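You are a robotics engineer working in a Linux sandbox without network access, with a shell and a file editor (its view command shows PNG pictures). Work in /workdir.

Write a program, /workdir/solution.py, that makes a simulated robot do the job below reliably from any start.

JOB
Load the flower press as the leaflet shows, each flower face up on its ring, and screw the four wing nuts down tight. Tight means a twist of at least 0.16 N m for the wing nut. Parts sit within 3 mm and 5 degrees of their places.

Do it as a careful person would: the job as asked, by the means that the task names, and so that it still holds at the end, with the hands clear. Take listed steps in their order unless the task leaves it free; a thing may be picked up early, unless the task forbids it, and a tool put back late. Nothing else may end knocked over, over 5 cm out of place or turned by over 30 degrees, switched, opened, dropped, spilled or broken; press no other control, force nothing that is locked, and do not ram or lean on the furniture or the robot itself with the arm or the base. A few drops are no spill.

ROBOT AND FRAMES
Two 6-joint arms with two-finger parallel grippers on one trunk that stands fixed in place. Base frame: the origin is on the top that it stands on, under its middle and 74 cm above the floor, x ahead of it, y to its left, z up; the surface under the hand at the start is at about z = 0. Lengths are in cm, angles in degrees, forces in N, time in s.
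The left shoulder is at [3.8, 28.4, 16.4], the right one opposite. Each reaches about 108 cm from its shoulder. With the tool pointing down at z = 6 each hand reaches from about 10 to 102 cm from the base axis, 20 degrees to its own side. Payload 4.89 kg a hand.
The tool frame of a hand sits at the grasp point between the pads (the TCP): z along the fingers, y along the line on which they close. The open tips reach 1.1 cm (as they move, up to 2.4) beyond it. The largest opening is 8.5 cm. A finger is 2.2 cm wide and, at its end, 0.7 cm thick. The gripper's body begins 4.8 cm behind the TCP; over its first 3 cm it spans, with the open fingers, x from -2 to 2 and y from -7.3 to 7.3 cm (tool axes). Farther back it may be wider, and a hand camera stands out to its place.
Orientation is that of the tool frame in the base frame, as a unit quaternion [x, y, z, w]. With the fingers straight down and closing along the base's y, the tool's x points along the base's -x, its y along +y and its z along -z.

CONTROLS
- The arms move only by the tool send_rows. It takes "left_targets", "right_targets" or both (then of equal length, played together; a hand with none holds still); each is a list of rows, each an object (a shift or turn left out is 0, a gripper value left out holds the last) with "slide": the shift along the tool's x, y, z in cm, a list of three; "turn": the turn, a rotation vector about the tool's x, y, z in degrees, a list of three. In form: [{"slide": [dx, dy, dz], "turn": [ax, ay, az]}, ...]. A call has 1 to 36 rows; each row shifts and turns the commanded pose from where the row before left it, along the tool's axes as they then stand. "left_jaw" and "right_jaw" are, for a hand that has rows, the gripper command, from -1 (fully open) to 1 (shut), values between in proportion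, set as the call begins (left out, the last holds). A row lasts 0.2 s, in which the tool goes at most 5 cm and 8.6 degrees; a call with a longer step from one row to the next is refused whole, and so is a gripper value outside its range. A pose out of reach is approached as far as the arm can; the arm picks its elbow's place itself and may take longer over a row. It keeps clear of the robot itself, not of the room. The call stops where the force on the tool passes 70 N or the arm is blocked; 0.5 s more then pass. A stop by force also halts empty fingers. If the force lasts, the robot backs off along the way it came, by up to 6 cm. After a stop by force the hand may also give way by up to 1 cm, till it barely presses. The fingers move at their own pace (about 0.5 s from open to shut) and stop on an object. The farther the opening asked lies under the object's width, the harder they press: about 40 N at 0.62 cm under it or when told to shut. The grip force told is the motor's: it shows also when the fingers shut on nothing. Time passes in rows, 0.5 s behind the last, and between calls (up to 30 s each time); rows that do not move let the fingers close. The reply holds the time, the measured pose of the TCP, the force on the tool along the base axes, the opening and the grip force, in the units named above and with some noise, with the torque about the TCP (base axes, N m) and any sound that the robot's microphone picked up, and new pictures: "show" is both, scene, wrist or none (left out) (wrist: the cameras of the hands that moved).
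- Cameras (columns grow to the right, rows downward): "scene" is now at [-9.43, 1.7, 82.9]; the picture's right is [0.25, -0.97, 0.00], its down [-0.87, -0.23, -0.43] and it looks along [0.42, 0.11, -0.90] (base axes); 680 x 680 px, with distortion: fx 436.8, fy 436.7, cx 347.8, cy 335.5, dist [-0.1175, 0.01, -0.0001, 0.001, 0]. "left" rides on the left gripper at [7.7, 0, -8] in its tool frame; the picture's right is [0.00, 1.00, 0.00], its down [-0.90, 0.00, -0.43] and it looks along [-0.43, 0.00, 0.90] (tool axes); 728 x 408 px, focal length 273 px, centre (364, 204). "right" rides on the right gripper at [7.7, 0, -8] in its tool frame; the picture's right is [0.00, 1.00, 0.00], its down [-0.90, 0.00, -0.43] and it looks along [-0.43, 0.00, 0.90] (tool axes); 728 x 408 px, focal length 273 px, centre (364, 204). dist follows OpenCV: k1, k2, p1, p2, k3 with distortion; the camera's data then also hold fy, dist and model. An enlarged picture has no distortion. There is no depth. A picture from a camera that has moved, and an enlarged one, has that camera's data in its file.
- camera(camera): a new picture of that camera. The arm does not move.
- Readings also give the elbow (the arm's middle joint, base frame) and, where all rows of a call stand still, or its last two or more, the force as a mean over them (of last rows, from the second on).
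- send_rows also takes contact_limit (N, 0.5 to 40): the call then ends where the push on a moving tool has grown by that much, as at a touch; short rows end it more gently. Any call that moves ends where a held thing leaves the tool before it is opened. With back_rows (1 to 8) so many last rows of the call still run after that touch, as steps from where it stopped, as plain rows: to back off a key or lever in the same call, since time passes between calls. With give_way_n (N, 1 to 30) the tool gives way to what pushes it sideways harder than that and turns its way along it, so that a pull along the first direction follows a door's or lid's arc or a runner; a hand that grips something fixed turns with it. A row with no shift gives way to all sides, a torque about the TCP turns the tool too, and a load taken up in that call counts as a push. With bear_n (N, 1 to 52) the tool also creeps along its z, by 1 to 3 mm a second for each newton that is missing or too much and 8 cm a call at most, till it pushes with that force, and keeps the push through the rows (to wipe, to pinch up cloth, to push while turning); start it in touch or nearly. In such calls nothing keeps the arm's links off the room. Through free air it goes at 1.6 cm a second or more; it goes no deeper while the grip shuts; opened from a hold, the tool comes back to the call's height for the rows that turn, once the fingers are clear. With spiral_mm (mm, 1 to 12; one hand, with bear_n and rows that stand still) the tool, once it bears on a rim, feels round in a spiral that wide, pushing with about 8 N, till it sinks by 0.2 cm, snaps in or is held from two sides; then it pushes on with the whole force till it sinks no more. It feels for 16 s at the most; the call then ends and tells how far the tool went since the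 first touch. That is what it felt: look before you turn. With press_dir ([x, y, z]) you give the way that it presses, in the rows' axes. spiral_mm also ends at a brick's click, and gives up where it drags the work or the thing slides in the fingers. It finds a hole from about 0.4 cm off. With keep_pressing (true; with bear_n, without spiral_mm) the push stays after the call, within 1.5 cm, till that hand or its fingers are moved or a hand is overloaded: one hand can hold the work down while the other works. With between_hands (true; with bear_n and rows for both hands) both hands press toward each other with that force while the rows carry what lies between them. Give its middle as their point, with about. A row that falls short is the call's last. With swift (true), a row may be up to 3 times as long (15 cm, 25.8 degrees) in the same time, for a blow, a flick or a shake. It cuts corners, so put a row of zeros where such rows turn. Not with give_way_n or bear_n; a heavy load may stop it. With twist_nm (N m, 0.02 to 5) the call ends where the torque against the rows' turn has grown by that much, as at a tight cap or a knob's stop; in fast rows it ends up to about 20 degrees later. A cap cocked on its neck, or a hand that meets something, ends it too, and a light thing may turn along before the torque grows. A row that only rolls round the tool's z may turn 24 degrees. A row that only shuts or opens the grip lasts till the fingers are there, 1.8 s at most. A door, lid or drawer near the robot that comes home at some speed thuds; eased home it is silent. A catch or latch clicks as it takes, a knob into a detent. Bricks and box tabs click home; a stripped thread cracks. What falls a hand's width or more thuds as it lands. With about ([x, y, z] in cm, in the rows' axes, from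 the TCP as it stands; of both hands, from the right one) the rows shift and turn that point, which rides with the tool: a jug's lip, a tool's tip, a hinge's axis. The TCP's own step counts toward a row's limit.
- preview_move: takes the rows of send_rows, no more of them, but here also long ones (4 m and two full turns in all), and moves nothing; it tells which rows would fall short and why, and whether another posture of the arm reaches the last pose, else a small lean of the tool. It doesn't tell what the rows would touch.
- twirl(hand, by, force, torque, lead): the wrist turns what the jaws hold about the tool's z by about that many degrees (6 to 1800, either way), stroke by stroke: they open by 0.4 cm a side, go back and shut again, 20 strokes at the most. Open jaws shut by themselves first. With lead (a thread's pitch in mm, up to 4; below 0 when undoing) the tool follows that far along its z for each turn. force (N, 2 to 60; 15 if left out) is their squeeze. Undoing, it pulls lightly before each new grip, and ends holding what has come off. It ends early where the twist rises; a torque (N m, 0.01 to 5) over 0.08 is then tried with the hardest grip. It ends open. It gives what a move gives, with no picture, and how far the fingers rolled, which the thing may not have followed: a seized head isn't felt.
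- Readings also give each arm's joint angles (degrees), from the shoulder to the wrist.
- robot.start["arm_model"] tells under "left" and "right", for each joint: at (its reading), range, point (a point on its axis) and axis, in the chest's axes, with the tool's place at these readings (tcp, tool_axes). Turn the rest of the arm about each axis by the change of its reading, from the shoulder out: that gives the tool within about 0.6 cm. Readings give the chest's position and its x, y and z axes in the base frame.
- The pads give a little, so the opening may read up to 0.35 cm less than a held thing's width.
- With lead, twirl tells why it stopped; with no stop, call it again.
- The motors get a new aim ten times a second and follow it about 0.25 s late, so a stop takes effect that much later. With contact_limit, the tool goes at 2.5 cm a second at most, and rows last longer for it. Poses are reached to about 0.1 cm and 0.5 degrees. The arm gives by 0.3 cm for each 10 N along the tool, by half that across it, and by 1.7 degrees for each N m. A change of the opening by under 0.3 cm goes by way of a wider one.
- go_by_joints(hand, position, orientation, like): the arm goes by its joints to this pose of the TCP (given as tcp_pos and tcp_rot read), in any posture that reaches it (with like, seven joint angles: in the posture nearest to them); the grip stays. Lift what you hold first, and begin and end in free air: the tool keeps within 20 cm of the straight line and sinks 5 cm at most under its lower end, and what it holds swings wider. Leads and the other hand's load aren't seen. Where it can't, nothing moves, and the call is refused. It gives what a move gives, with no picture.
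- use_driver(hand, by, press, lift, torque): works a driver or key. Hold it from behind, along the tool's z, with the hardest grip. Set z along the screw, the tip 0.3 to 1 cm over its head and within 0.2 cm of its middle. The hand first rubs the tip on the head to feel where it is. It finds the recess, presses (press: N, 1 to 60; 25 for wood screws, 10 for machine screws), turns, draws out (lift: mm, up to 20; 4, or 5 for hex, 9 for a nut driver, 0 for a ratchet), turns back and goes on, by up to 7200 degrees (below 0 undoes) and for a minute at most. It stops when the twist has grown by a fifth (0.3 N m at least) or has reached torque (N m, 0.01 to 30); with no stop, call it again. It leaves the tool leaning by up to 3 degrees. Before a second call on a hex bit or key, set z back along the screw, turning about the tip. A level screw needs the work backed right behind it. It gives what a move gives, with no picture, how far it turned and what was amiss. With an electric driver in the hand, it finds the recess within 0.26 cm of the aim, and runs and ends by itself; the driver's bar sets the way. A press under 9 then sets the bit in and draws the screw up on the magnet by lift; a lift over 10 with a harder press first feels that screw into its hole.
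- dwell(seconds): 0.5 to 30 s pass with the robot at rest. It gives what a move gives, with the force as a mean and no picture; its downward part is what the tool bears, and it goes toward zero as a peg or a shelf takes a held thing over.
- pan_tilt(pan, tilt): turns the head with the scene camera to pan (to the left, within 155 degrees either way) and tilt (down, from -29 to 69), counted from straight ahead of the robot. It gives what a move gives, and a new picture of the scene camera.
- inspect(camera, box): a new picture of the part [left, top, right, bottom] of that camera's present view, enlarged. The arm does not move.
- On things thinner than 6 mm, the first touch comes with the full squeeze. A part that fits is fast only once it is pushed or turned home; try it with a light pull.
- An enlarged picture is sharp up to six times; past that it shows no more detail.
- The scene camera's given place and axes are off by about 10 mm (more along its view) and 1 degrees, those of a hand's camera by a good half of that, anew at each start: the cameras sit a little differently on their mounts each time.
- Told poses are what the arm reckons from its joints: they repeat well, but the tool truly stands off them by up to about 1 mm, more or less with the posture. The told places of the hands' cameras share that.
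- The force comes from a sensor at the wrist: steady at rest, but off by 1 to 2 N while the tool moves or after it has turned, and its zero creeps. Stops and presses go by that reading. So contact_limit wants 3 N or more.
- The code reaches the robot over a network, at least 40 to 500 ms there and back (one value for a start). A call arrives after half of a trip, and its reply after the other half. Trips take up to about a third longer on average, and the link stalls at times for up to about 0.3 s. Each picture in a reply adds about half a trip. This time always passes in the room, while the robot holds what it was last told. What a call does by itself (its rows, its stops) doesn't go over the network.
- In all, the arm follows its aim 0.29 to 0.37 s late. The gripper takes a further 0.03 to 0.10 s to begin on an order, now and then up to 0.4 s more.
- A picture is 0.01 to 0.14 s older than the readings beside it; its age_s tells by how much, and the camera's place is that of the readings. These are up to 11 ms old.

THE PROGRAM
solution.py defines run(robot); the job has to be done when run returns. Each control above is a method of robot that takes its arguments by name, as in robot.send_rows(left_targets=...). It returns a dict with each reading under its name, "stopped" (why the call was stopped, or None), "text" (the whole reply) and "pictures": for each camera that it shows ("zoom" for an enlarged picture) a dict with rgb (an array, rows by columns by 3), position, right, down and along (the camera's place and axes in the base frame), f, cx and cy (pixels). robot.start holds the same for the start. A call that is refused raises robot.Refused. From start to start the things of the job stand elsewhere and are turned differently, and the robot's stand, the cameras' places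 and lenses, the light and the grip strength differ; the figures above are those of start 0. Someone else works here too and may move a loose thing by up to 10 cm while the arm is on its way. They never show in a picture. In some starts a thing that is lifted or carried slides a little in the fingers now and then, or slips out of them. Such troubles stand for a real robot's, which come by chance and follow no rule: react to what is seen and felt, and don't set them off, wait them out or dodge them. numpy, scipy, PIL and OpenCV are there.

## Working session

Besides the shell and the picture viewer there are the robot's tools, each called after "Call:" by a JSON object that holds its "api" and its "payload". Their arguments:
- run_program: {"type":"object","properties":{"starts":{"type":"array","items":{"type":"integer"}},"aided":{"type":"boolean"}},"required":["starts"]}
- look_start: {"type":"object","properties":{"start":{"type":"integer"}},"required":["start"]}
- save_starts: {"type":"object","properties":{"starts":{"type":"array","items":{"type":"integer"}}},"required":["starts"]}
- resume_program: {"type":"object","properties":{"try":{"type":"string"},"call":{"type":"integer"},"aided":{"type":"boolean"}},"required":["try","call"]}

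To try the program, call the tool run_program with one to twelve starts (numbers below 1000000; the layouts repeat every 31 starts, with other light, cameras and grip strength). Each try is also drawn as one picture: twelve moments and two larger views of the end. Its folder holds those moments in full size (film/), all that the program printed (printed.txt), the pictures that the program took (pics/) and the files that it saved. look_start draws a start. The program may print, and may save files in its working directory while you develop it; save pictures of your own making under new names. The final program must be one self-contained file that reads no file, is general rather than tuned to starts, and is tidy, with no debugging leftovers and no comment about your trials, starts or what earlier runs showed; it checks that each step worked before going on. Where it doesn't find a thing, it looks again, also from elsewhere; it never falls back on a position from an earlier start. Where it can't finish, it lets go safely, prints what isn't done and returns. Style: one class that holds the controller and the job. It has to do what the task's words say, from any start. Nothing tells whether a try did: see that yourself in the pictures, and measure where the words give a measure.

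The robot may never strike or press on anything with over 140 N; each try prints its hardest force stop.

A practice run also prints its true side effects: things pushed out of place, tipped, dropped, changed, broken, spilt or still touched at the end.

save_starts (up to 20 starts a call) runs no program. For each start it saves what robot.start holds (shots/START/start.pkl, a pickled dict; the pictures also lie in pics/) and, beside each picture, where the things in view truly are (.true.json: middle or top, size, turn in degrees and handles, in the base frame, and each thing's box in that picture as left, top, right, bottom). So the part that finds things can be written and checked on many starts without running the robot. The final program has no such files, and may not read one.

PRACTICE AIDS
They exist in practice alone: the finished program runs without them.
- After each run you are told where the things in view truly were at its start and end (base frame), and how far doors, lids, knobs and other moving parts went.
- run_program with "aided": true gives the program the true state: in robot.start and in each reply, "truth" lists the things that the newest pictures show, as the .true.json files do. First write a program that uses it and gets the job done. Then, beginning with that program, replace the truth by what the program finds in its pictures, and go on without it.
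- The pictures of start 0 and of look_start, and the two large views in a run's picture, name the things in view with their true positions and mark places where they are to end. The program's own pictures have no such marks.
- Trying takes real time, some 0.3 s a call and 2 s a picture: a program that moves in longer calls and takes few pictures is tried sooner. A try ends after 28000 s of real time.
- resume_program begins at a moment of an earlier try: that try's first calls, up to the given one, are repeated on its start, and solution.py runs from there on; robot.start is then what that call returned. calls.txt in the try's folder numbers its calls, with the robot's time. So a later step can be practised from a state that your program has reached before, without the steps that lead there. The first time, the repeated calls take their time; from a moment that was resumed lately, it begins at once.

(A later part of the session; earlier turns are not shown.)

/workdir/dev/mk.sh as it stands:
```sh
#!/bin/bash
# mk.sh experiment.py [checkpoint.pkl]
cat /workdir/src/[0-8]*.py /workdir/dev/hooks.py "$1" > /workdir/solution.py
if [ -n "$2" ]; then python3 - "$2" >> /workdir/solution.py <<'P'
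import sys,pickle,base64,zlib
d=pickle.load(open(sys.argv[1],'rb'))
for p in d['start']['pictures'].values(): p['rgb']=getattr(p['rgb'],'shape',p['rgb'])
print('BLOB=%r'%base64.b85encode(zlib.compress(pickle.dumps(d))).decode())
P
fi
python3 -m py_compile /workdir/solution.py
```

```bash
cd /workdir; cat src/00_head.py src/55_pick.py
```

```text
"""Loads the flower press: pad, daisies, pad, gerbera, pad, top board, washers, wing nuts."""
from contextlib import suppress
from functools import partial
from itertools import combinations, islice, product, takewhile
from types import SimpleNamespace

import cv2
import numpy as np
from scipy import ndimage
from scipy.optimize import least_squares
from scipy.spatial.transform import Rotation

UP = np.array([0.0, 0.0, 1.0])
ORIGIN = (0.0, 0.0, 0.0)
NO_LOAD = np.zeros((0, 4))
OTHER = {"left": "right", "right": "left"}
CORNERS = ((1, 1), (1, -1), (-1, -1), (-1, 1))
CROSSWISE = ((1, 1), (-1, -1), (1, -1), (-1, 1))

# Sizes of the parts, in cm.
BASE_HALF, BASE_TOP, BEVEL = 8.0, 1.8, 0.13
BOLT_OFFSET, BOLT_TOP, BOLT_TIP_RADIUS = 6.2, 7.7, 0.3
BLOCK_HALF, BLOCK_TOP = 4.5, 2.5
PAD_HALF, PAD_SIDE_HALF, PAD_THICK = 7.4, 4.2, 0.7
RING_OFFSET, RING_RADIUS, MIDDLE_RING_RADIUS = 2.915, 2.245, 2.955
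BOARD_HALF, BOARD_THICK, BOARD_RING_RADIUS = 8.0, 1.2, 4.09
FLOWER_THICK, HEART_HEIGHT, FLOWER_TOP = 0.5, 0.3, 2.3
WASHER_RADIUS, WASHER_HOLE, WASHER_THICK, WASHER_TOP, WASHER_SPACING = 1.2, 0.42, 0.2, 2.0, 5.0
BOSS_HEIGHT, BOSS_RADIUS, BORE_RADIUS, THREAD_PITCH = 1.0, 0.72, 0.43, 0.125
POT_RADIUS, POT_TOP = 7.0, 13.0
LEAFLET_HALF, LEAFLET_LENGTH, LEAFLET_SLOPE = 21.0, 33.0, 54.0

# Parts that are gripped from above: their width between the fingers, how far under that the fingers are told
# to go, the force in N that a gentle grip must reach, how far the finger tips reach below the face that is
# measured, that face's height above the part's foot, and the heights that the part may lie on.
GRIPS = {
    "daisy": SimpleNamespace(width=4.0, squeeze=0.11, gentle=0.45, depth=0.5, face=HEART_HEIGHT, rests=(2.0, 0, 1.0)),
    "gerbera": SimpleNamespace(width=5.44, squeeze=0.11, gentle=0.45, depth=0.5, face=HEART_HEIGHT, rests=(2.0, 0, 1.0)),
    "board": SimpleNamespace(width=3.0, squeeze=3.0, gentle=0, depth=-0.6, face=BOARD_THICK, rests=(BLOCK_TOP, 0)),
    "washer": SimpleNamespace(width=2.4, squeeze=0.15, gentle=2.3, depth=0.85, face=WASHER_THICK, rests=(1.8, 0, 0.8)),
    "nut": SimpleNamespace(width=1.5, squeeze=0.8, gentle=0, depth=0.8, face=BOSS_HEIGHT, rests=(0, 0.8)),
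    "wings": SimpleNamespace(width=3.85, squeeze=0.7, gentle=0, depth=0.75, face=BOSS_HEIGHT, rests=(0, 0.8)),
}
FINGER_HALF, FLOWER_LEEWAY = 1.1, 0.23
# The seeming shift that tells of a slide in the fingers, and how far a part that misses a bolt sinks on its tip.
SLIDE_SHOWS, TIP_TAPER = 0.14, 0.15
# How far the idle arm may be swung outward, and how far a hand may lean to reach in beside an arm's foot.
SWINGS, LEANS = (0, 90, 145), (0, -20, -35, -50, -62)
# The distance from an arm's foot at which its elbow is neither straight nor folded.
EASY_REACH = 50.0
# Pinching a pad: the openings of the fingers, how far they reach over its edge, and its slope in degrees.
SCOOP_OPENING, LOWER_OPENING, PAD_DEPTH, PAD_SLOPE = 4.0, 2.8, 1.6, 31.0
# Turning a wing nut: the two openings of the fingers, the wrist angle at which a stroke ends, and the twist in N m.
ASTRIDE_WINGS, CLEAR_OF_WINGS, STROKE_END, AIMED_TWIST = 2.1, 4.8, 100, 0.24
TRIES = 6

# The room that each thing takes: middles and half sizes of boxes, from the middle of its upper face.
BOXES = {
    "stack": [((0, 0, -3), (8, 8, 3))],
    "bolts": [((6.2 * x, 6.2 * y, 3), (0.4, 0.4, 2.9)) for x, y in CORNERS],
    "pad": [((0, 0, -2), half) for half in ((7.4, 4.2, 2), (4.2, 7.4, 2), (6.2, 6.2, 2))],
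    "block": [((0, 0, -2), (4.5, 4.5, 2))],
    "board": [((0, 0, -2), (8, 8, 2)), ((0, 0, 1.5), (1.5, 1.5, 1.5))],
    "daisy": [((0, 0, -1.5), (2, 2, 1.5))],
    "gerbera": [((0, 0, -1.5), (2.7, 2.7, 1.5))],
    "washer": [((0, 0, -1), (1.2, 1.2, 1))],
    "nut": [((0, 0, 0), (1.9, 0.9, 1.5))],
    "lid": [((0, 0, 1.5), (1.5, 1.5, 1.5))],
    "fitted nut": [((0, 0, 0), (1.9, 1.9, 1.2))],
    "pot": [((0, 0, -6), half) for half in ((7.5, 3.2, 8), (3.2, 7.5, 8), (5.8, 5.8, 8))],
    "leaflet": [((16.5, 0, -1), (17.5, 22, 1.5))],
    "wall": [((20, 0, 0), (20, 200, 200))],
}

# Colours are log(red / green) and log(blue / green).
TABLE_COLOUR = (-0.21, -0.16)
LIGHTER, GREENER = (1, 1, 1), (-1, 1, 0)
# Which of x, y, z and the turns about them a fit may change.
LEVEL, FLOATING, TIPPING, FREE = [0, 1, 5], [0, 1, 2, 5], [0, 1, 3, 4], [0, 1, 2, 3, 4, 5]


class FlowerPress:
    """Controller and job. Poses are 4x4 matrices in the base frame, in cm."""

    def __init__(self, robot):
        self.robot = robot
        self.now = dict(robot.start)
        self.arms = {hand: self.read_arm(hand) for hand in ("left", "right")}
        self.things, self.rail_places, self.failed_grips = [], [], []
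        self.press = {}
        self.stack = self.bolts = self.rail = self.held = None
        self.level = BASE_TOP
        self.pad_shift = np.eye(4)
        self.busy, self.swing = "left", 0
        self.load = {hand: NO_LOAD for hand in self.arms}
        pictures = robot.start["pictures"]
        self.mounts = {hand: np.linalg.inv(self.pose(hand)) @ self.told_pose(pictures[hand]) for hand in self.arms}
        self.corrections = {camera: np.eye(4) for camera in pictures}
        self.offsets = {camera: np.zeros(3) for camera in pictures}
        self.gains = {camera: np.ones(3) for camera in pictures}
        for camera, picture in pictures.items():
            self.balance_colours(camera, picture)
        self.whole = {camera: self.view(camera, picture) for camera, picture in pictures.items()}
        self.models = self.make_models()
        self.finders = {"pad": self.find_pads, "board": self.find_boards, "daisy": self.find_daisies,
                        "gerbera": self.find_gerberas, "washer": self.find_washers, "nut": self.find_nuts}

    # ------------------------------------------------- gripping from above

    def grip_pose(self, grip, pose, yaw, lean=0):
        """Tool pose for a grip on a part; a finger that leans reaches down with its corner."""
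        size = GRIPS[grip]
        corner = pose[:3, 3] + self.spin(UP, yaw) @ (FINGER_HALF * max(1 + lean / 50, -0.1), 0, -size.depth)
        return self.pointing_down(corner, yaw, lean) @ self.frame((FINGER_HALF, 0, -self.tip_reach(size.width)))

    def way_in(self, grip, pose, yaw, lean=0):
        """Tool poses that lead to a grip: with the camera over the part, ready to go down, nearly there, and there.

        A hand that leans far comes in level, since it can get closer to an arm's foot low down.
        """
        goal = self.grip_pose(grip, pose, yaw, lean)
        near = self.shifted(goal, self.spin(UP, yaw) @ ((2.4, 0, 0.1) if lean < -20 else (0, 0, 0.9)))
        ready = self.shifted(near, (7.1 if grip == "board" else 3.6) * UP)
        return [self.shifted(ready, self.spin(UP, yaw) @ (self.mounts["left"][0, 3], 0, 5)), ready, near, goal]

    def grips(self, thing, awkward):
        """Grips and yaws for a part: a washer across its rail, a nut by its boss or, just to move it, by its wing tips."""
        yaw = self.yaw_of(thing.pose)
        if thing.kind == "nut":
            turns = [("nut", 0)] + [("nut", 22), ("nut", -22), ("wings", 90), ("wings", 78), ("wings", 102)] * awkward
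            return [(grip, yaw + turn + half) for grip, turn in turns for half in (0, 180)]
        if thing.kind == "washer" and self.rail is not None and abs(thing.pose[2, 3] - WASHER_TOP) < 0.3:
            return [("washer", self.rail), ("washer", self.rail + 180)]
        return [(thing.kind, turn) for turn in range(0, 360, 30)]

    def pick_plans(self, things, leans):
        """Ways to grip one of the parts, those with enough room and little travel first."""
        plans = []
        for thing, hand, lean in product(things, self.arms, leans):
            for grip, yaw in self.grips(thing, leans == LEANS):
                path = self.way_in(grip, thing.pose, yaw, lean)
                ignore = (thing, "table", "parked", self.stack if self.in_press(thing.pose) else None)
                room = self.clearance(hand, self.line(*path), GRIPS[grip].width + 1.2, ignore, -1)
                if room <= -1:
                    continue
                room = min(room, 1.5, *(self.slack(hand, pose) for pose in path[1:]))
                roll = abs(self.wrap(yaw - self.heading(hand, thing.pose[:3, 3])))
                failures = sum(np.dot(self.gap(path[-1], tried), (1, 0.1)) < 2 for tried in self.failed_grips)
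                merit = room - self.gap(self.pose(hand), path[0])[0] / 200 - roll / 500 + lean / 60
                plans.append(SimpleNamespace(merit=merit - failures - (grip != thing.kind) / 2, room=room - failures,
                                             thing=thing, hand=hand, grip=grip, yaw=yaw, lean=lean, path=path))
        return sorted(plans, key=lambda plan: -plan.merit)

    def plan_pick(self, things):
        """A way to grip one of the parts, upright if there is room for that."""
        leans = [(0,), LEANS] if things[0].kind in ("washer", "nut") else [(0,)]
        for tight, some, self.swing in product((False, True), leans, SWINGS):
            plans = [plan for plan in self.pick_plans(things, some) if (plan.room < 0.3) == tight]
            for plan in sorted(plans[:30], key=lambda plan: plan.hand != plans[0].hand):
                self.take_over(plan.hand)
                if self.way_to(plan.hand, *plan.path):
                    return plan
        raise RuntimeError(f"no hand has room to grip a {things[0].kind}")

    def refine(self, view, kind, pose, free=(0, 1)):
        """A part's exact pose at the height of a rough one, and how well it fits; a washer may mirror the dark hand."""
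        if kind == "nut":
            pose, share = self.find_flat_ring(view, pose, BORE_RADIUS, BOSS_RADIUS, 0.8)
            return pose, 1.6 * share
        if kind == "board":
            return self.fit([view], kind, pose, FLOATING, (0.4, 0.2, 0.15))
        fitted = self.fit([view], kind, pose, list(free), (0.45, 0.3, 0.2, 0.2))
        if kind == "washer" and fitted[1] < 0.6:
            return max(fitted, self.fit([view], "dark washer", pose, list(free), (0.45, 0.3, 0.2, 0.2)), key=lambda fit: fit[1])
        return fitted

    def sight(self, hand, thing, within):
        """The camera's place and the part's pose in an enlarged picture, if the part is about where it was."""
        grip, best = GRIPS[thing.kind], (0.45, None)
        view = self.zoom(hand, thing.pose[:3, 3], 12 if thing.kind == "board" else 3.2 + within)
        for height in (thing.pose[2, 3], *np.add(grip.rests, grip.face)):
            expected = self.on_level(thing.pose, height, view)
            for pose in self.finders[thing.kind](view, height) or [expected]:
                if self.gap(pose, expected)[0] < within + 1:
                    pose, share = self.refine(view, thing.kind, pose)
                    self.debug("sight", thing.kind, share, pose[:3, 3], self.yaw_of(pose))
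                    best = max(best, (share, pose), key=lambda fit: fit[0])
            if best[0] > 0.7:
                break
        return view.pose[:3, 3], best[1]

    def locate(self, hand, thing, grip, yaw, lean=0):
        """Measures a part from two sides and ends above it; a part that isn't there is forgotten."""
        rays = []
        for index, within in enumerate((2.0, 1.5)):
            self.travel(hand, self.way_in(grip, thing.pose, yaw, lean)[index], GRIPS[grip].width + 1.2)
            camera, pose = self.sight(hand, thing, within)
            if pose is None:
                self.forget(thing)
                raise RuntimeError(f"a {thing.kind} is not where it was")
            rays.append((camera, pose[:3, 3] - camera))
            thing.pose, thing.measured = self.flat(pose[:3, 3], self.yaw_of(thing.pose if index else pose)), True
        (first, along), (second, across) = rays
        lengths = np.linalg.lstsq(np.c_[along, -across], second - first, rcond=None)[0]
        point = first + lengths[0] * along
        miss = np.linalg.norm(point - second - lengths[1] * across)
        self.debug("locate", thing.kind, point, "miss", miss)
        self.require(miss < 0.25 and abs(point[2] - thing.pose[2, 3]) < 1.2, f"a {thing.kind} moved while it was measured")
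        thing.pose = self.flat(point, self.yaw_of(thing.pose))

    def close_on(self, hand, grip):
        """Shuts the fingers on a part and gives the opening asked for.

        A gentle grip grows in short steps, since a firm one crushes a flower and tips a washer.
        """
        for opening in grip.width - grip.squeeze - np.arange(7) * 0.03:
            if grip.gentle:
                self.set_jaws(hand, opening + 0.33)
            self.set_jaws(hand, opening)
            if self.now[hand + "_finger_force"] >= grip.gentle:
                break
        return opening

    def take_up(self, plan):
        """Measures a part, grips it and lifts it."""
        thing, hand, kind, grip = plan.thing, plan.hand, plan.thing.kind, GRIPS[plan.grip]
        self.debug("pick", kind, hand, thing.pose[:3, 3], plan.grip, plan.yaw, plan.lean, plan.room, self.swing)
        yaw = plan.yaw - self.yaw_of(thing.pose)
        self.failed_grips.append(plan.path[-1])
        self.locate(hand, thing, plan.grip, plan.yaw, plan.lean)
        yaw = plan.yaw + self.wrap(yaw + self.yaw_of(thing.pose) - plan.yaw, 180) * (kind == "nut")
        *_, ready, near, goal = self.way_in(plan.grip, thing.pose, yaw, plan.lean)
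        self.require(self.postures(hand, [ready, near, goal]) and self.in_reach(hand, [ready, near, goal]),
                     f"a {kind} is out of reach")
        self.set_jaws(hand, grip.width + 0.7 - plan.lean / 100)
        self.require(not self.move(hand, ready, near, step=0.5, swing=5, contact_limit=5), f"the way to a {kind} is blocked")
        touched = self.move(hand, goal, step=0.15, contact_limit=4)
        self.require(self.gap(self.pose(hand), goal)[0] < max(0.4, grip.depth if touched else 0),
                     f"the fingers do not get down to a {kind}")
        if touched:
            self.slide(hand, 0.06 * UP)
        else:
            self.settle(hand, goal[:3, 3], 0.08, 2)
        asked = self.close_on(hand, grip)
        show(self, hand, "gripped")
        here = self.pose(hand)
        out = [self.shifted(here, near[:3, 3] - goal[:3, 3] + rise * UP) for rise in (0, 3.1)]
        self.held = SimpleNamespace(hand=hand, kind=kind, pose=np.linalg.inv(here) @ thing.pose, width=grip.width,
                                    asked=asked, back=[*out[::-1], here], opening=grip.width + 0.8, away=out)
        self.move(hand, *out, step=1.3)
        self.forget(thing)
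        self.require(self.still_held(hand), f"the {kind} did not come along")
        self.failed_grips.pop()
        if kind == "board" and thing.pose[2, 3] > BLOCK_TOP:
            self.note("block", self.shifted(thing.pose, -BOARD_THICK * UP))
        if kind == "washer" and not plan.lean and abs(thing.pose[2, 3] - WASHER_TOP) < 0.3:
            self.rail_places.append(self.flat(thing.pose[:3, 3], yaw))
        spots = [(x, y, -0.6) for x, y in product(np.linspace(-7.2, 7.2, 7), repeat=2)] if kind == "board" else [ORIGIN]
        radius = BOXES[kind][0][1][0] if len(spots) == 1 else 1.1
        self.load[hand] = np.c_[self.apply(self.held.pose, spots), np.full(len(spots), radius)]

    def set_aside(self, plan):
        """Sets a part that was taken in an awkward grip down where there is room for a good one."""
        hand, kind = plan.hand, plan.thing.kind
        if kind == "washer":
            places = [place @ self.flat(ORIGIN, half) for place in self.rail_places for half in (0, 180)]
        else:
            places = [block.pose @ self.flat(BOSS_HEIGHT * UP, turn) for block in self.known("block") for turn in range(0, 360, 45)]
        goals = [self.pointing_down(place[:3, 3], self.yaw_of(place), plan.lean) @ self.frame(-self.held.pose[:3, 3])
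                 for place in places]
        rooms = [min(self.clearance(hand, [self.shifted(goal, 2 * UP)]), 1.0) - self.gap(self.pose(hand), goal) @ np.array([0.005, 0.002])
                 for goal in goals]
        roomy = [goals[index] for index in np.argsort(rooms)[::-1] if rooms[index] > -1]
        goal = next((goal for goal in roomy if self.way_to(hand, self.shifted(goal, 4 * UP), goal)), None)
        self.require(goal is not None, f"there is no place to set a {kind} down")
        self.travel(hand, self.shifted(goal, 4 * UP))
        self.require(self.still_held(hand), f"the {kind} has slipped out")
        self.move(hand, self.shifted(goal, 0.8 * UP), step=1.0)
        self.move(hand, goal, step=0.15, contact_limit=4)
        pose = self.pose(hand) @ self.held.pose
        self.note(kind, self.flat(pose[:3, 3], self.yaw_of(pose)))
        self.release(hand, self.held.opening)
        self.slide(hand, 5 * UP, step=1.5)

    def strays(self, kind, place):
        """The loose parts that lie in the press, the one nearest to a place first."""
        return sorted((thing for thing in self.known(kind) if self.in_press(thing.pose)),
                      key=lambda thing: np.linalg.norm(thing.pose[:3, 3] - place))

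    def pick(self, kind, place=ORIGIN):
        """Takes up a part for a place with an upright hand and gives that hand; strays come first."""
        for _ in range(3):
            plan = self.plan_pick(self.strays(kind, place)[:1] or self.stock(kind))
            self.take_up(plan)
            if not plan.lean and plan.grip == kind:
                return plan.hand
            self.set_aside(plan)
        raise RuntimeError(f"no {kind} lies where it can be gripped upright")

    def still_held(self, hand):
        """Whether the part is between the fingers; measures anew where it is in them."""
        held = self.held
        if held is None or held.hand != hand or abs(self.width(hand) - held.width) > 0.3:
            return False
        if held.kind == "pad":
            return True
        expected = self.pose(hand) @ held.pose
        view = self.zoom(hand, expected[:3, 3], 12 if held.kind == "board" else 2.4)
        if held.kind == "board":
            pose, share = self.fit([view], "board", expected, FREE)
        else:
            pose, share = self.refine(view, held.kind, expected, TIPPING if held.kind == "washer" else (0, 1))
        self.debug("in hand", held.kind, share, self.coordinates(np.linalg.inv(expected) @ pose))
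        if share > 0.3:
            before, held.pose = held.pose[0, 3], self.mounts[hand] @ np.linalg.inv(view.told) @ pose
            self.debug("held at", held.pose[:3, 3], held.pose[0, 3] - before)
            shift = held.pose[0, 3] - before
            if held.kind != "board" and (1.4 * abs(shift) if held.kind == "washer" else shift) > SLIDE_SHOWS:
                self.shift_along_sight(0, before)
        return share > 0.3

    def shift_along_sight(self, axis, value):
        """Corrects the held part's place along the camera's line of sight, till one tool coordinate has a value.

        The camera looks at it aslant, so a part that has slid down or up in the fingers seems to have gone forward or back.
        """
        camera = (self.mounts[self.held.hand] @ self.corrections[self.held.hand])[:3, 3]
        ray = self.held.pose[:3, 3] - camera
        self.held.pose[:3, 3] = camera + ray * (value - camera[axis]) / ray[axis]

    def release(self, hand, opening):
        self.held, self.load[hand] = None, NO_LOAD
        self.set_jaws(hand, opening)

    def best_yaw(self, hand, kind, pose, yaws, measuring=False):
        """The yaw that leaves the most room at a place in the press; measuring needs room for a look from above."""
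        def path(yaw):
            goal = self.grip_pose(kind, pose, yaw)
            return [*self.way_in(kind, pose, yaw)[:measuring], self.shifted(goal, 7 * UP), goal]

        def merit(yaw):
            room = self.clearance(hand, path(yaw), GRIPS[kind].width + 0.8, (self.stack, "table"))
            return min(room, 1.5) - abs(self.wrap(yaw - self.heading(hand, pose[:3, 3]))) / 500

        for yaw in sorted(yaws, key=merit, reverse=True):
            if self.way_to(hand, *path(yaw)):
                return yaw
        raise RuntimeError(f"the {hand} hand has no room at the place for a {kind}")

    def hold_over(self, hand, point, height):
        """Brings the middle of the held part straight over a point, with the TCP at a height."""
        position = np.array([*(point - self.pose(hand)[:3, :3] @ self.held.pose[:3, 3])[:2], height])
        self.slide(hand, position - self.pose(hand)[:3, 3] + 0.2 * UP)
        self.settle(hand, position, 0.04, 4)

    def view_of_stack(self):
        """An enlarged picture of the stack from straight above, past the fingers of the hand that is at work."""
        self.take_over(self.busy)
        middle = self.pad_seat(self.busy, 0, self.level)[:3, 3]
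        yaw = self.heading(self.busy, middle)
        yaw += self.wrap(self.yaw_of(self.press[self.busy]) - yaw, 90)
        self.require(self.look_down(self.busy, middle, self.level + 30, yaw, 14.5), "there is no room to look at the press")
        return self.zoom(self.busy, middle, 12)

    def note_strays(self, view, kind, places, within):
        """Notes the parts that lie on the stack, but not in one of the places."""
        self.forget(*[thing for thing in self.known(kind) if self.in_press(thing.pose)])
        for pose in self.finders[kind](view, self.level + GRIPS[kind].face):
            pose, share = self.refine(view, kind, pose)
            if share > 0.5 and self.in_press(pose) and all(np.hypot(*(pose[:3, 3] - place)[:2]) > within for place in places):
                self.debug("stray", kind, pose[:3, 3])
                self.note(kind, pose)

    # ------------------------------------------------------------- flowers

    def flower_place(self, hand, corner, share=0.5):
        """Where a flower's heart belongs: between its ring's place in the press (share 0) and the ring itself (1)."""
        seat = self.pad_seat(hand, 0, self.level + HEART_HEIGHT)
        return self.apply(self.between(seat, seat @ self.pad_shift, share), np.array([*corner, 0]) * RING_OFFSET)

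    def bare_rings(self, kind, corners):
        """Looks at the top pad and gives the rings that have no flower on their middle."""
        view, seat = self.view_of_stack(), self.pad_seat(self.busy, 0, self.level)
        pad, share = self.fit([view], "pad", seat)
        if share > 0.4:
            self.pad_shift = np.linalg.inv(seat) @ pad
        places = {corner: self.flower_place(self.busy, corner) for corner in corners}
        fits = {corner: self.refine(view, kind, self.flat(place)) for corner, place in places.items()}
        self.debug("rings", share, self.coordinates(self.pad_shift), [(round(share, 2), (pose[:2, 3] - places[c][:2]).round(2).tolist()) for c, (pose, share) in fits.items()])
        filled = [corner for corner, (pose, share) in fits.items() if share > 0.6 and all(
            np.linalg.norm(pose[:3, 3] - self.flower_place(self.busy, corner, end)) < FLOWER_LEEWAY for end in (0, 1))]
        self.note_strays(view, kind, [places[corner] for corner in filled], 1.0)
        return [corner for corner, place in places.items() if corner not in filled
                and (self.strays(kind, place) or self.chart(view, self.flat(place), 0.5, 0.05).blue.mean() > 0.5)]

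    def lay_flower(self, kind, corner):
        """Lays a flower on a ring; where one has just missed it, the aim leans the other way."""
        place = self.flower_place(self.busy, corner)
        misses = [(stray.pose[:3, 3] - place) * (1, 1, 0) for stray in self.strays(kind, place)]
        hand, grip = self.pick(kind, place), GRIPS[kind]
        place = self.flower_place(hand, corner) - sum(miss / 2 for miss in misses if np.linalg.norm(miss) < 0.4)
        turns = np.degrees(np.arctan2(corner[1], corner[0])) + np.array([0, 180]) if any(corner) else np.arange(0, 360, 45)
        yaw = self.best_yaw(hand, kind, self.flat(place), self.yaw_of(self.press[hand]) + turns)
        goal = self.grip_pose(kind, self.flat(place), yaw)
        self.travel(hand, self.shifted(goal, (BOLT_TOP + 3 - self.level) * UP))
        self.move(hand, self.shifted(goal, 1.8 * UP), step=1.5)
        self.require(self.still_held(hand), f"the {kind} has slipped out")
        self.hold_over(hand, place, self.level + 0.12 + max(self.tip_reach(grip.width), self.held.pose[2, 3] + HEART_HEIGHT))
        self.release(hand, grip.width + 0.7)
        self.slide(hand, 8 * UP, step=2)
        self.stack.pose = self.shifted(self.stack.pose, (self.level + FLOWER_THICK - self.stack.pose[2, 3]) * UP)
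```

```bash
cd /workdir; cat src/80_job.py src/20_motion.py dev/hooks.py dev/full.py
```

```text
    # ----------------------------------------------------------------- job

    def let_go(self):
        """Puts back what is held, opens the fingers and draws the working hand clear."""
        hand, held = self.busy, self.held
        away = [self.nudged(self.pose(hand), (0, 0, -4, 0, 0, 0))]
        if self.still_held(hand) or (held and self.now[hand + "_finger_force"] > 0.3 and self.width(hand) > 0.3):
            try:
                self.slide(hand, 4 * UP, step=1.5)
                self.travel(hand, held.back[0])
                self.move(hand, *held.back[1:], step=0.4, contact_limit=5)
                away = held.away
            except (RuntimeError, self.robot.Refused):
                self.slide(hand, -self.pose(hand)[2, 3] * UP, step=0.5, contact_limit=5)
                away = [self.nudged(self.pose(hand), (0, 0, -4, 0, 0, 0))]
        self.release(hand, held.opening if held else self.width(hand) + 0.8)
        self.move(hand, *away, step=1.3, swing=4)
        self.slide(hand, max(0, 16 - self.pose(hand)[2, 3]) * UP, step=2)
        if abs(self.winding(hand)) > 160:
            self.roll(hand, -20 * np.sign(self.winding(hand)))
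        for _ in range(4):
            if self.inverse(hand, self.pose(hand)) is None:
                outward = (self.pose(hand)[:3, 3] - self.arms[hand].points[0]) * (1, 1, 0)
                reach = np.linalg.norm(outward)
                self.slide(hand, outward / reach * np.clip(EASY_REACH - reach, -3, 3), step=0.5, contact_limit=8)

    def recover(self):
        """After a setback: frees the hand and looks at what now lies below it."""
        self.let_go()
        if self.busy in self.press and self.look_down(self.busy, self.pose(self.busy)[:3, 3] * (1, 1, 0), 34):
            self.take_stock(self.look(self.busy))

    def attempt(self, step, *arguments):
        for _ in range(TRIES - 1):
            try:
                return step(*arguments)
            except (RuntimeError, ValueError, self.robot.Refused) as trouble:
                print(f"Trying again: {trouble}")
                self.debug("SETBACK", trouble)
                with suppress(RuntimeError, self.robot.Refused):
                    self.recover()
        return step(*arguments)

    def fill(self, empty_places, put):
        """Puts parts in until a look shows none of their places empty."""
        def put_next():
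            empty = empty_places()
            if empty:
                put(empty[0])
            return not empty

        self.require(any(self.attempt(put_next) for _ in range(4 + TRIES)), "the parts do not stay in their places")

    def work(self):
        pad = partial(self.attempt, self.lay_pad)
        steps = [
            ("finding the press and its parts", partial(self.attempt, self.get_ready)),
            ("the first pad", pad),
            ("the daisies", partial(self.fill, partial(self.bare_rings, "daisy", CORNERS), partial(self.lay_flower, "daisy"))),
            ("the second pad", pad),
            ("the gerbera", partial(self.fill, partial(self.bare_rings, "gerbera", [(0, 0)]), partial(self.lay_flower, "gerbera"))),
            ("the third pad", pad),
            ("the top board", partial(self.attempt, self.lay_board)),
            ("the washers", partial(self.fill, self.bare_bolts, self.lay_washer)),
            ("putting on the wing nuts", partial(self.fill, self.bolts_without_nuts, self.lay_nut)),
            *[(f"tightening wing nut {number}", partial(self.attempt, self.screw_down, corner))
              for number, corner in enumerate(CROSSWISE, 1)],
        ]
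        steps = steps[getattr(self, "skip", 0):]
        try:
            while steps:
                steps[0][1]()
                self.skip = getattr(self, "skip", 0) + 1; checkpoint(self, f"s{self.skip}")
                steps.pop(0)
            print("The press is loaded and its four wing nuts are tight.")
        except Exception as trouble:
            print(f"Stopped: {trouble}. Not done: {', '.join(name for name, _ in steps)}.")
            self.debug(__import__("traceback").format_exc())
            with suppress(RuntimeError, self.robot.Refused):
                self.let_go()
        for hand in (self.busy, OTHER[self.busy]):
            with suppress(RuntimeError, self.robot.Refused):
                self.park(hand)


def run(robot):
    FlowerPress(robot).work()
    # -------------------------------------------------------------- motion

    @staticmethod
    def require(condition, trouble):
        if not condition:
            raise RuntimeError(trouble)

    def call(self, control, **arguments):
        reply = getattr(self.robot, control)(**arguments)
        self.now.update(reply)
        return reply

    def pose(self, hand):
        return self.frame(self.now[hand + "_tcp_pos"], Rotation.from_quat(self.now[hand + "_tcp_rot"]).as_matrix())

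    def width(self, hand):
        return self.now[hand + "_width"]

    def rows(self, start, poses, step, swing):
        rows = []
        for end in poses:
            distance, angle = self.gap(start, end)
            count = int(max(1, np.ceil(distance / step), np.ceil(angle / swing)))
            last = start
            for i in range(1, count + 1):
                pose = self.between(start, end, i / count)
                change = np.linalg.inv(last) @ pose
                turn = Rotation.from_matrix(change[:3, :3]).as_rotvec(degrees=True)
                rows.append({"slide": change[:3, 3].tolist(), "turn": turn.tolist()})
                last = pose
            start = end
        return rows

    def move(self, hand, *poses, step=3.0, swing=8.0, opening=None, **options):
        """Takes the tool along straight lines through the poses; returns why it stopped, if it did."""
        rows = self.rows(self.pose(hand), poses, step, swing)
        if opening is not None:
            options[hand + "_jaw"] = self.jaw_value(opening)
        for first in range(0, len(rows), 36):
            stopped = self.call("send_rows", **{hand + "_targets": rows[first:first + 36]}, **options)["stopped"]
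            if stopped:
                return stopped
        return None

    @staticmethod
    def jaw_value(opening):
        return float(np.clip(1 - opening / 4.25, -1, 1))

    def set_jaws(self, hand, opening):
        for _ in range(3):
            reply = self.call("send_rows", **{hand + "_targets": [{}], hand + "_jaw": self.jaw_value(opening)})
            if not reply["stopped"]:
                break
        return self.width(hand)

    def roll(self, hand, degrees, step=23.0, **options):
        """Turns the tool about its own axis; clockwise for a tool that points down."""
        count = int(np.ceil(abs(degrees) / step))
        row = {"turn": [0, 0, float(degrees / count)]}
        return self.call("send_rows", **{hand + "_targets": [row] * count}, **options)["stopped"]

    def slide(self, hand, shift, step=1.0, **options):
        """Shifts the commanded pose along the base axes and leaves its orientation alone."""
        count = int(np.clip(np.ceil(np.linalg.norm(shift) / step), 1, 36))
        row = {"slide": (self.pose(hand)[:3, :3].T @ np.asarray(shift, float) / count).tolist()}
        return self.call("send_rows", **{hand + "_targets": [row] * count}, **options)["stopped"]

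    def settle(self, hand, position, within=0.04, tries=5):
        """Nudges the TCP until it stands at position; the joints stick a little."""
        for _ in range(tries):
            error = np.asarray(position) - self.pose(hand)[:3, 3]
            if np.linalg.norm(error * (1, 1, 0.5)) <= within:
                return
            self.slide(hand, 0.8 * error)

    def travel(self, hand, goal, opening=None):
        """Goes to a pose in free air by a clear route."""
        for _ in range(3):
            poses = self.way_to(hand, goal, opening=max(self.width(hand), opening or 0))
            self.require(poses, f"the {hand} hand has no clear way to {goal[:3, 3].round()}")
            self.busy = hand
            kept = [pose for last, pose in zip(poses, poses[1:]) if max(self.gap(last, pose)) > 0.01] or [goal]
            stopped = self.move(hand, *kept, step=4.5, swing=8.4, opening=opening)
            distance, angle = self.gap(self.pose(hand), goal)
            if not stopped and distance < 1.0 and angle < 3:
                return
            if stopped and not ("left the tool" in stopped and self.still_held(hand)):
                break
        raise RuntimeError(f"the {hand} hand did not get to {goal[:3, 3].round()}: {stopped or 'it fell short'}")

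    def viewpoint(self, hand, position, yaw, slant):
        """Tool pose that puts the camera at a position, looking down and slant degrees toward yaw."""
        axes = self.spin(UP, yaw) @ self.spin((0, 1, 0), 180 - slant) @ self.spin(UP, 90)
        return self.frame(position, axes) @ np.linalg.inv(self.mounts[hand] @ self.corrections[hand])


import pickle, os
np.set_printoptions(precision=2,suppress=True,linewidth=200)
def _debug(s,*a):
    print(f"[{s.now['t']:.0f}s #{getattr(s,'ncalls',0)}]",*[round(float(x),3) if isinstance(x,(float,np.floating)) else x for x in a],file=open('log.txt','a'))
FlowerPress.debug=_debug
_call=FlowerPress.call
def _counted(s,control,**k):
    s.ncalls=getattr(s,'ncalls',0)+1
    r=_call(s,control,**k)
    keys=set(r)-{'text','pictures'}
    extra=[l for l in r['text'].splitlines() if l.split(':')[0] not in keys or l.split(':')[0] not in _START]
    print(f"#{s.ncalls} {control}",{a:(b if not a.endswith('targets') else len(b)) for a,b in k.items()},*[f"{h[0]}={r.get(h+'_tcp_pos')} j={r.get(h+'_joint angles')} w={r.get(h+'_width')} F={r.get(h+'_wrist_force')}" for h in ('left','right') if h+'_targets' in k],' | '.join(extra)[:600],file=open('text.txt','a'))
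    return r
_START={'t','chest position','chest axes','head pan, tilt'}|{h+'_'+x for h in ('left','right') for x in ('tcp_pos','tcp_rot','wrist_force','torque','width','finger_force','joint angles','elbow')}
FlowerPress.call=_counted
STATE=('things','press','stack','bolts','corrections','gains','mounts','load','ncalls')
def checkpoint(s,name):
    d={k:v for k,v in s.__dict__.items() if k not in ('robot','now','arms','models','finders','whole')}
    d['told']=s.whole['scene'].told
    d['start']={'arm_model':s.robot.start['arm_model'],'pictures':{c:{**p,'rgb':p['rgb'].shape} for c,p in s.robot.start['pictures'].items()}}
    pickle.dump(d,open(f'ck_{name}_{s.ncalls}.pkl','wb')); s.debug('checkpoint',name)
def restore(robot,blob):
    import base64,zlib
    d=pickle.loads(zlib.decompress(base64.b85decode(blob)))
    st=d.pop('start')
    for p in st['pictures'].values(): p['rgb']=np.zeros(p['rgb'],np.uint8)
    robot.start.update(st)
    s=FlowerPress(robot); s.whole['scene'].told=d.pop('told'); s.__dict__.update(d); [t.__dict__.setdefault("measured",False) for t in s.things]; return s
def show(s,h,tag=''):
    t=s.now
    s.debug(tag, h, t[h+'_tcp_pos'], 'F', t[h+'_wrist_force'], 'T', t[h+'_torque'], 'w', t[h+'_width'], t[h+'_finger_force'], t.get('stopped') or '')
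def truth(rep,name):
    return [(t['centre'],t['yaw'],t['tilt']) for t in rep.get('truth',[]) if t['name']==name and abs(t['centre'][0]-31)<12] or ''
def bevelfix(s):
    for h in s.arms: s.corrections[h]=np.linalg.inv(s.mounts[h])@s.frame((0,0,0.13))@s.mounts[h]@s.corrections[h]
    T=s.whole['scene'].told; s.corrections['scene']=np.linalg.inv(T)@s.frame((0,0,-0.13))@T@s.corrections['scene']
```

```bash
cd /workdir; cat dev/full.py; dev/mk.sh dev/full.py; tail -3 solution.py; nproc
```

```text
    for h in s.arms: s.corrections[h]=np.linalg.inv(s.mounts[h])@s.frame((0,0,0.13))@s.mounts[h]@s.corrections[h]
    T=s.whole['scene'].told; s.corrections['scene']=np.linalg.inv(T)@s.frame((0,0,-0.13))@T@s.corrections['scene']

2
```

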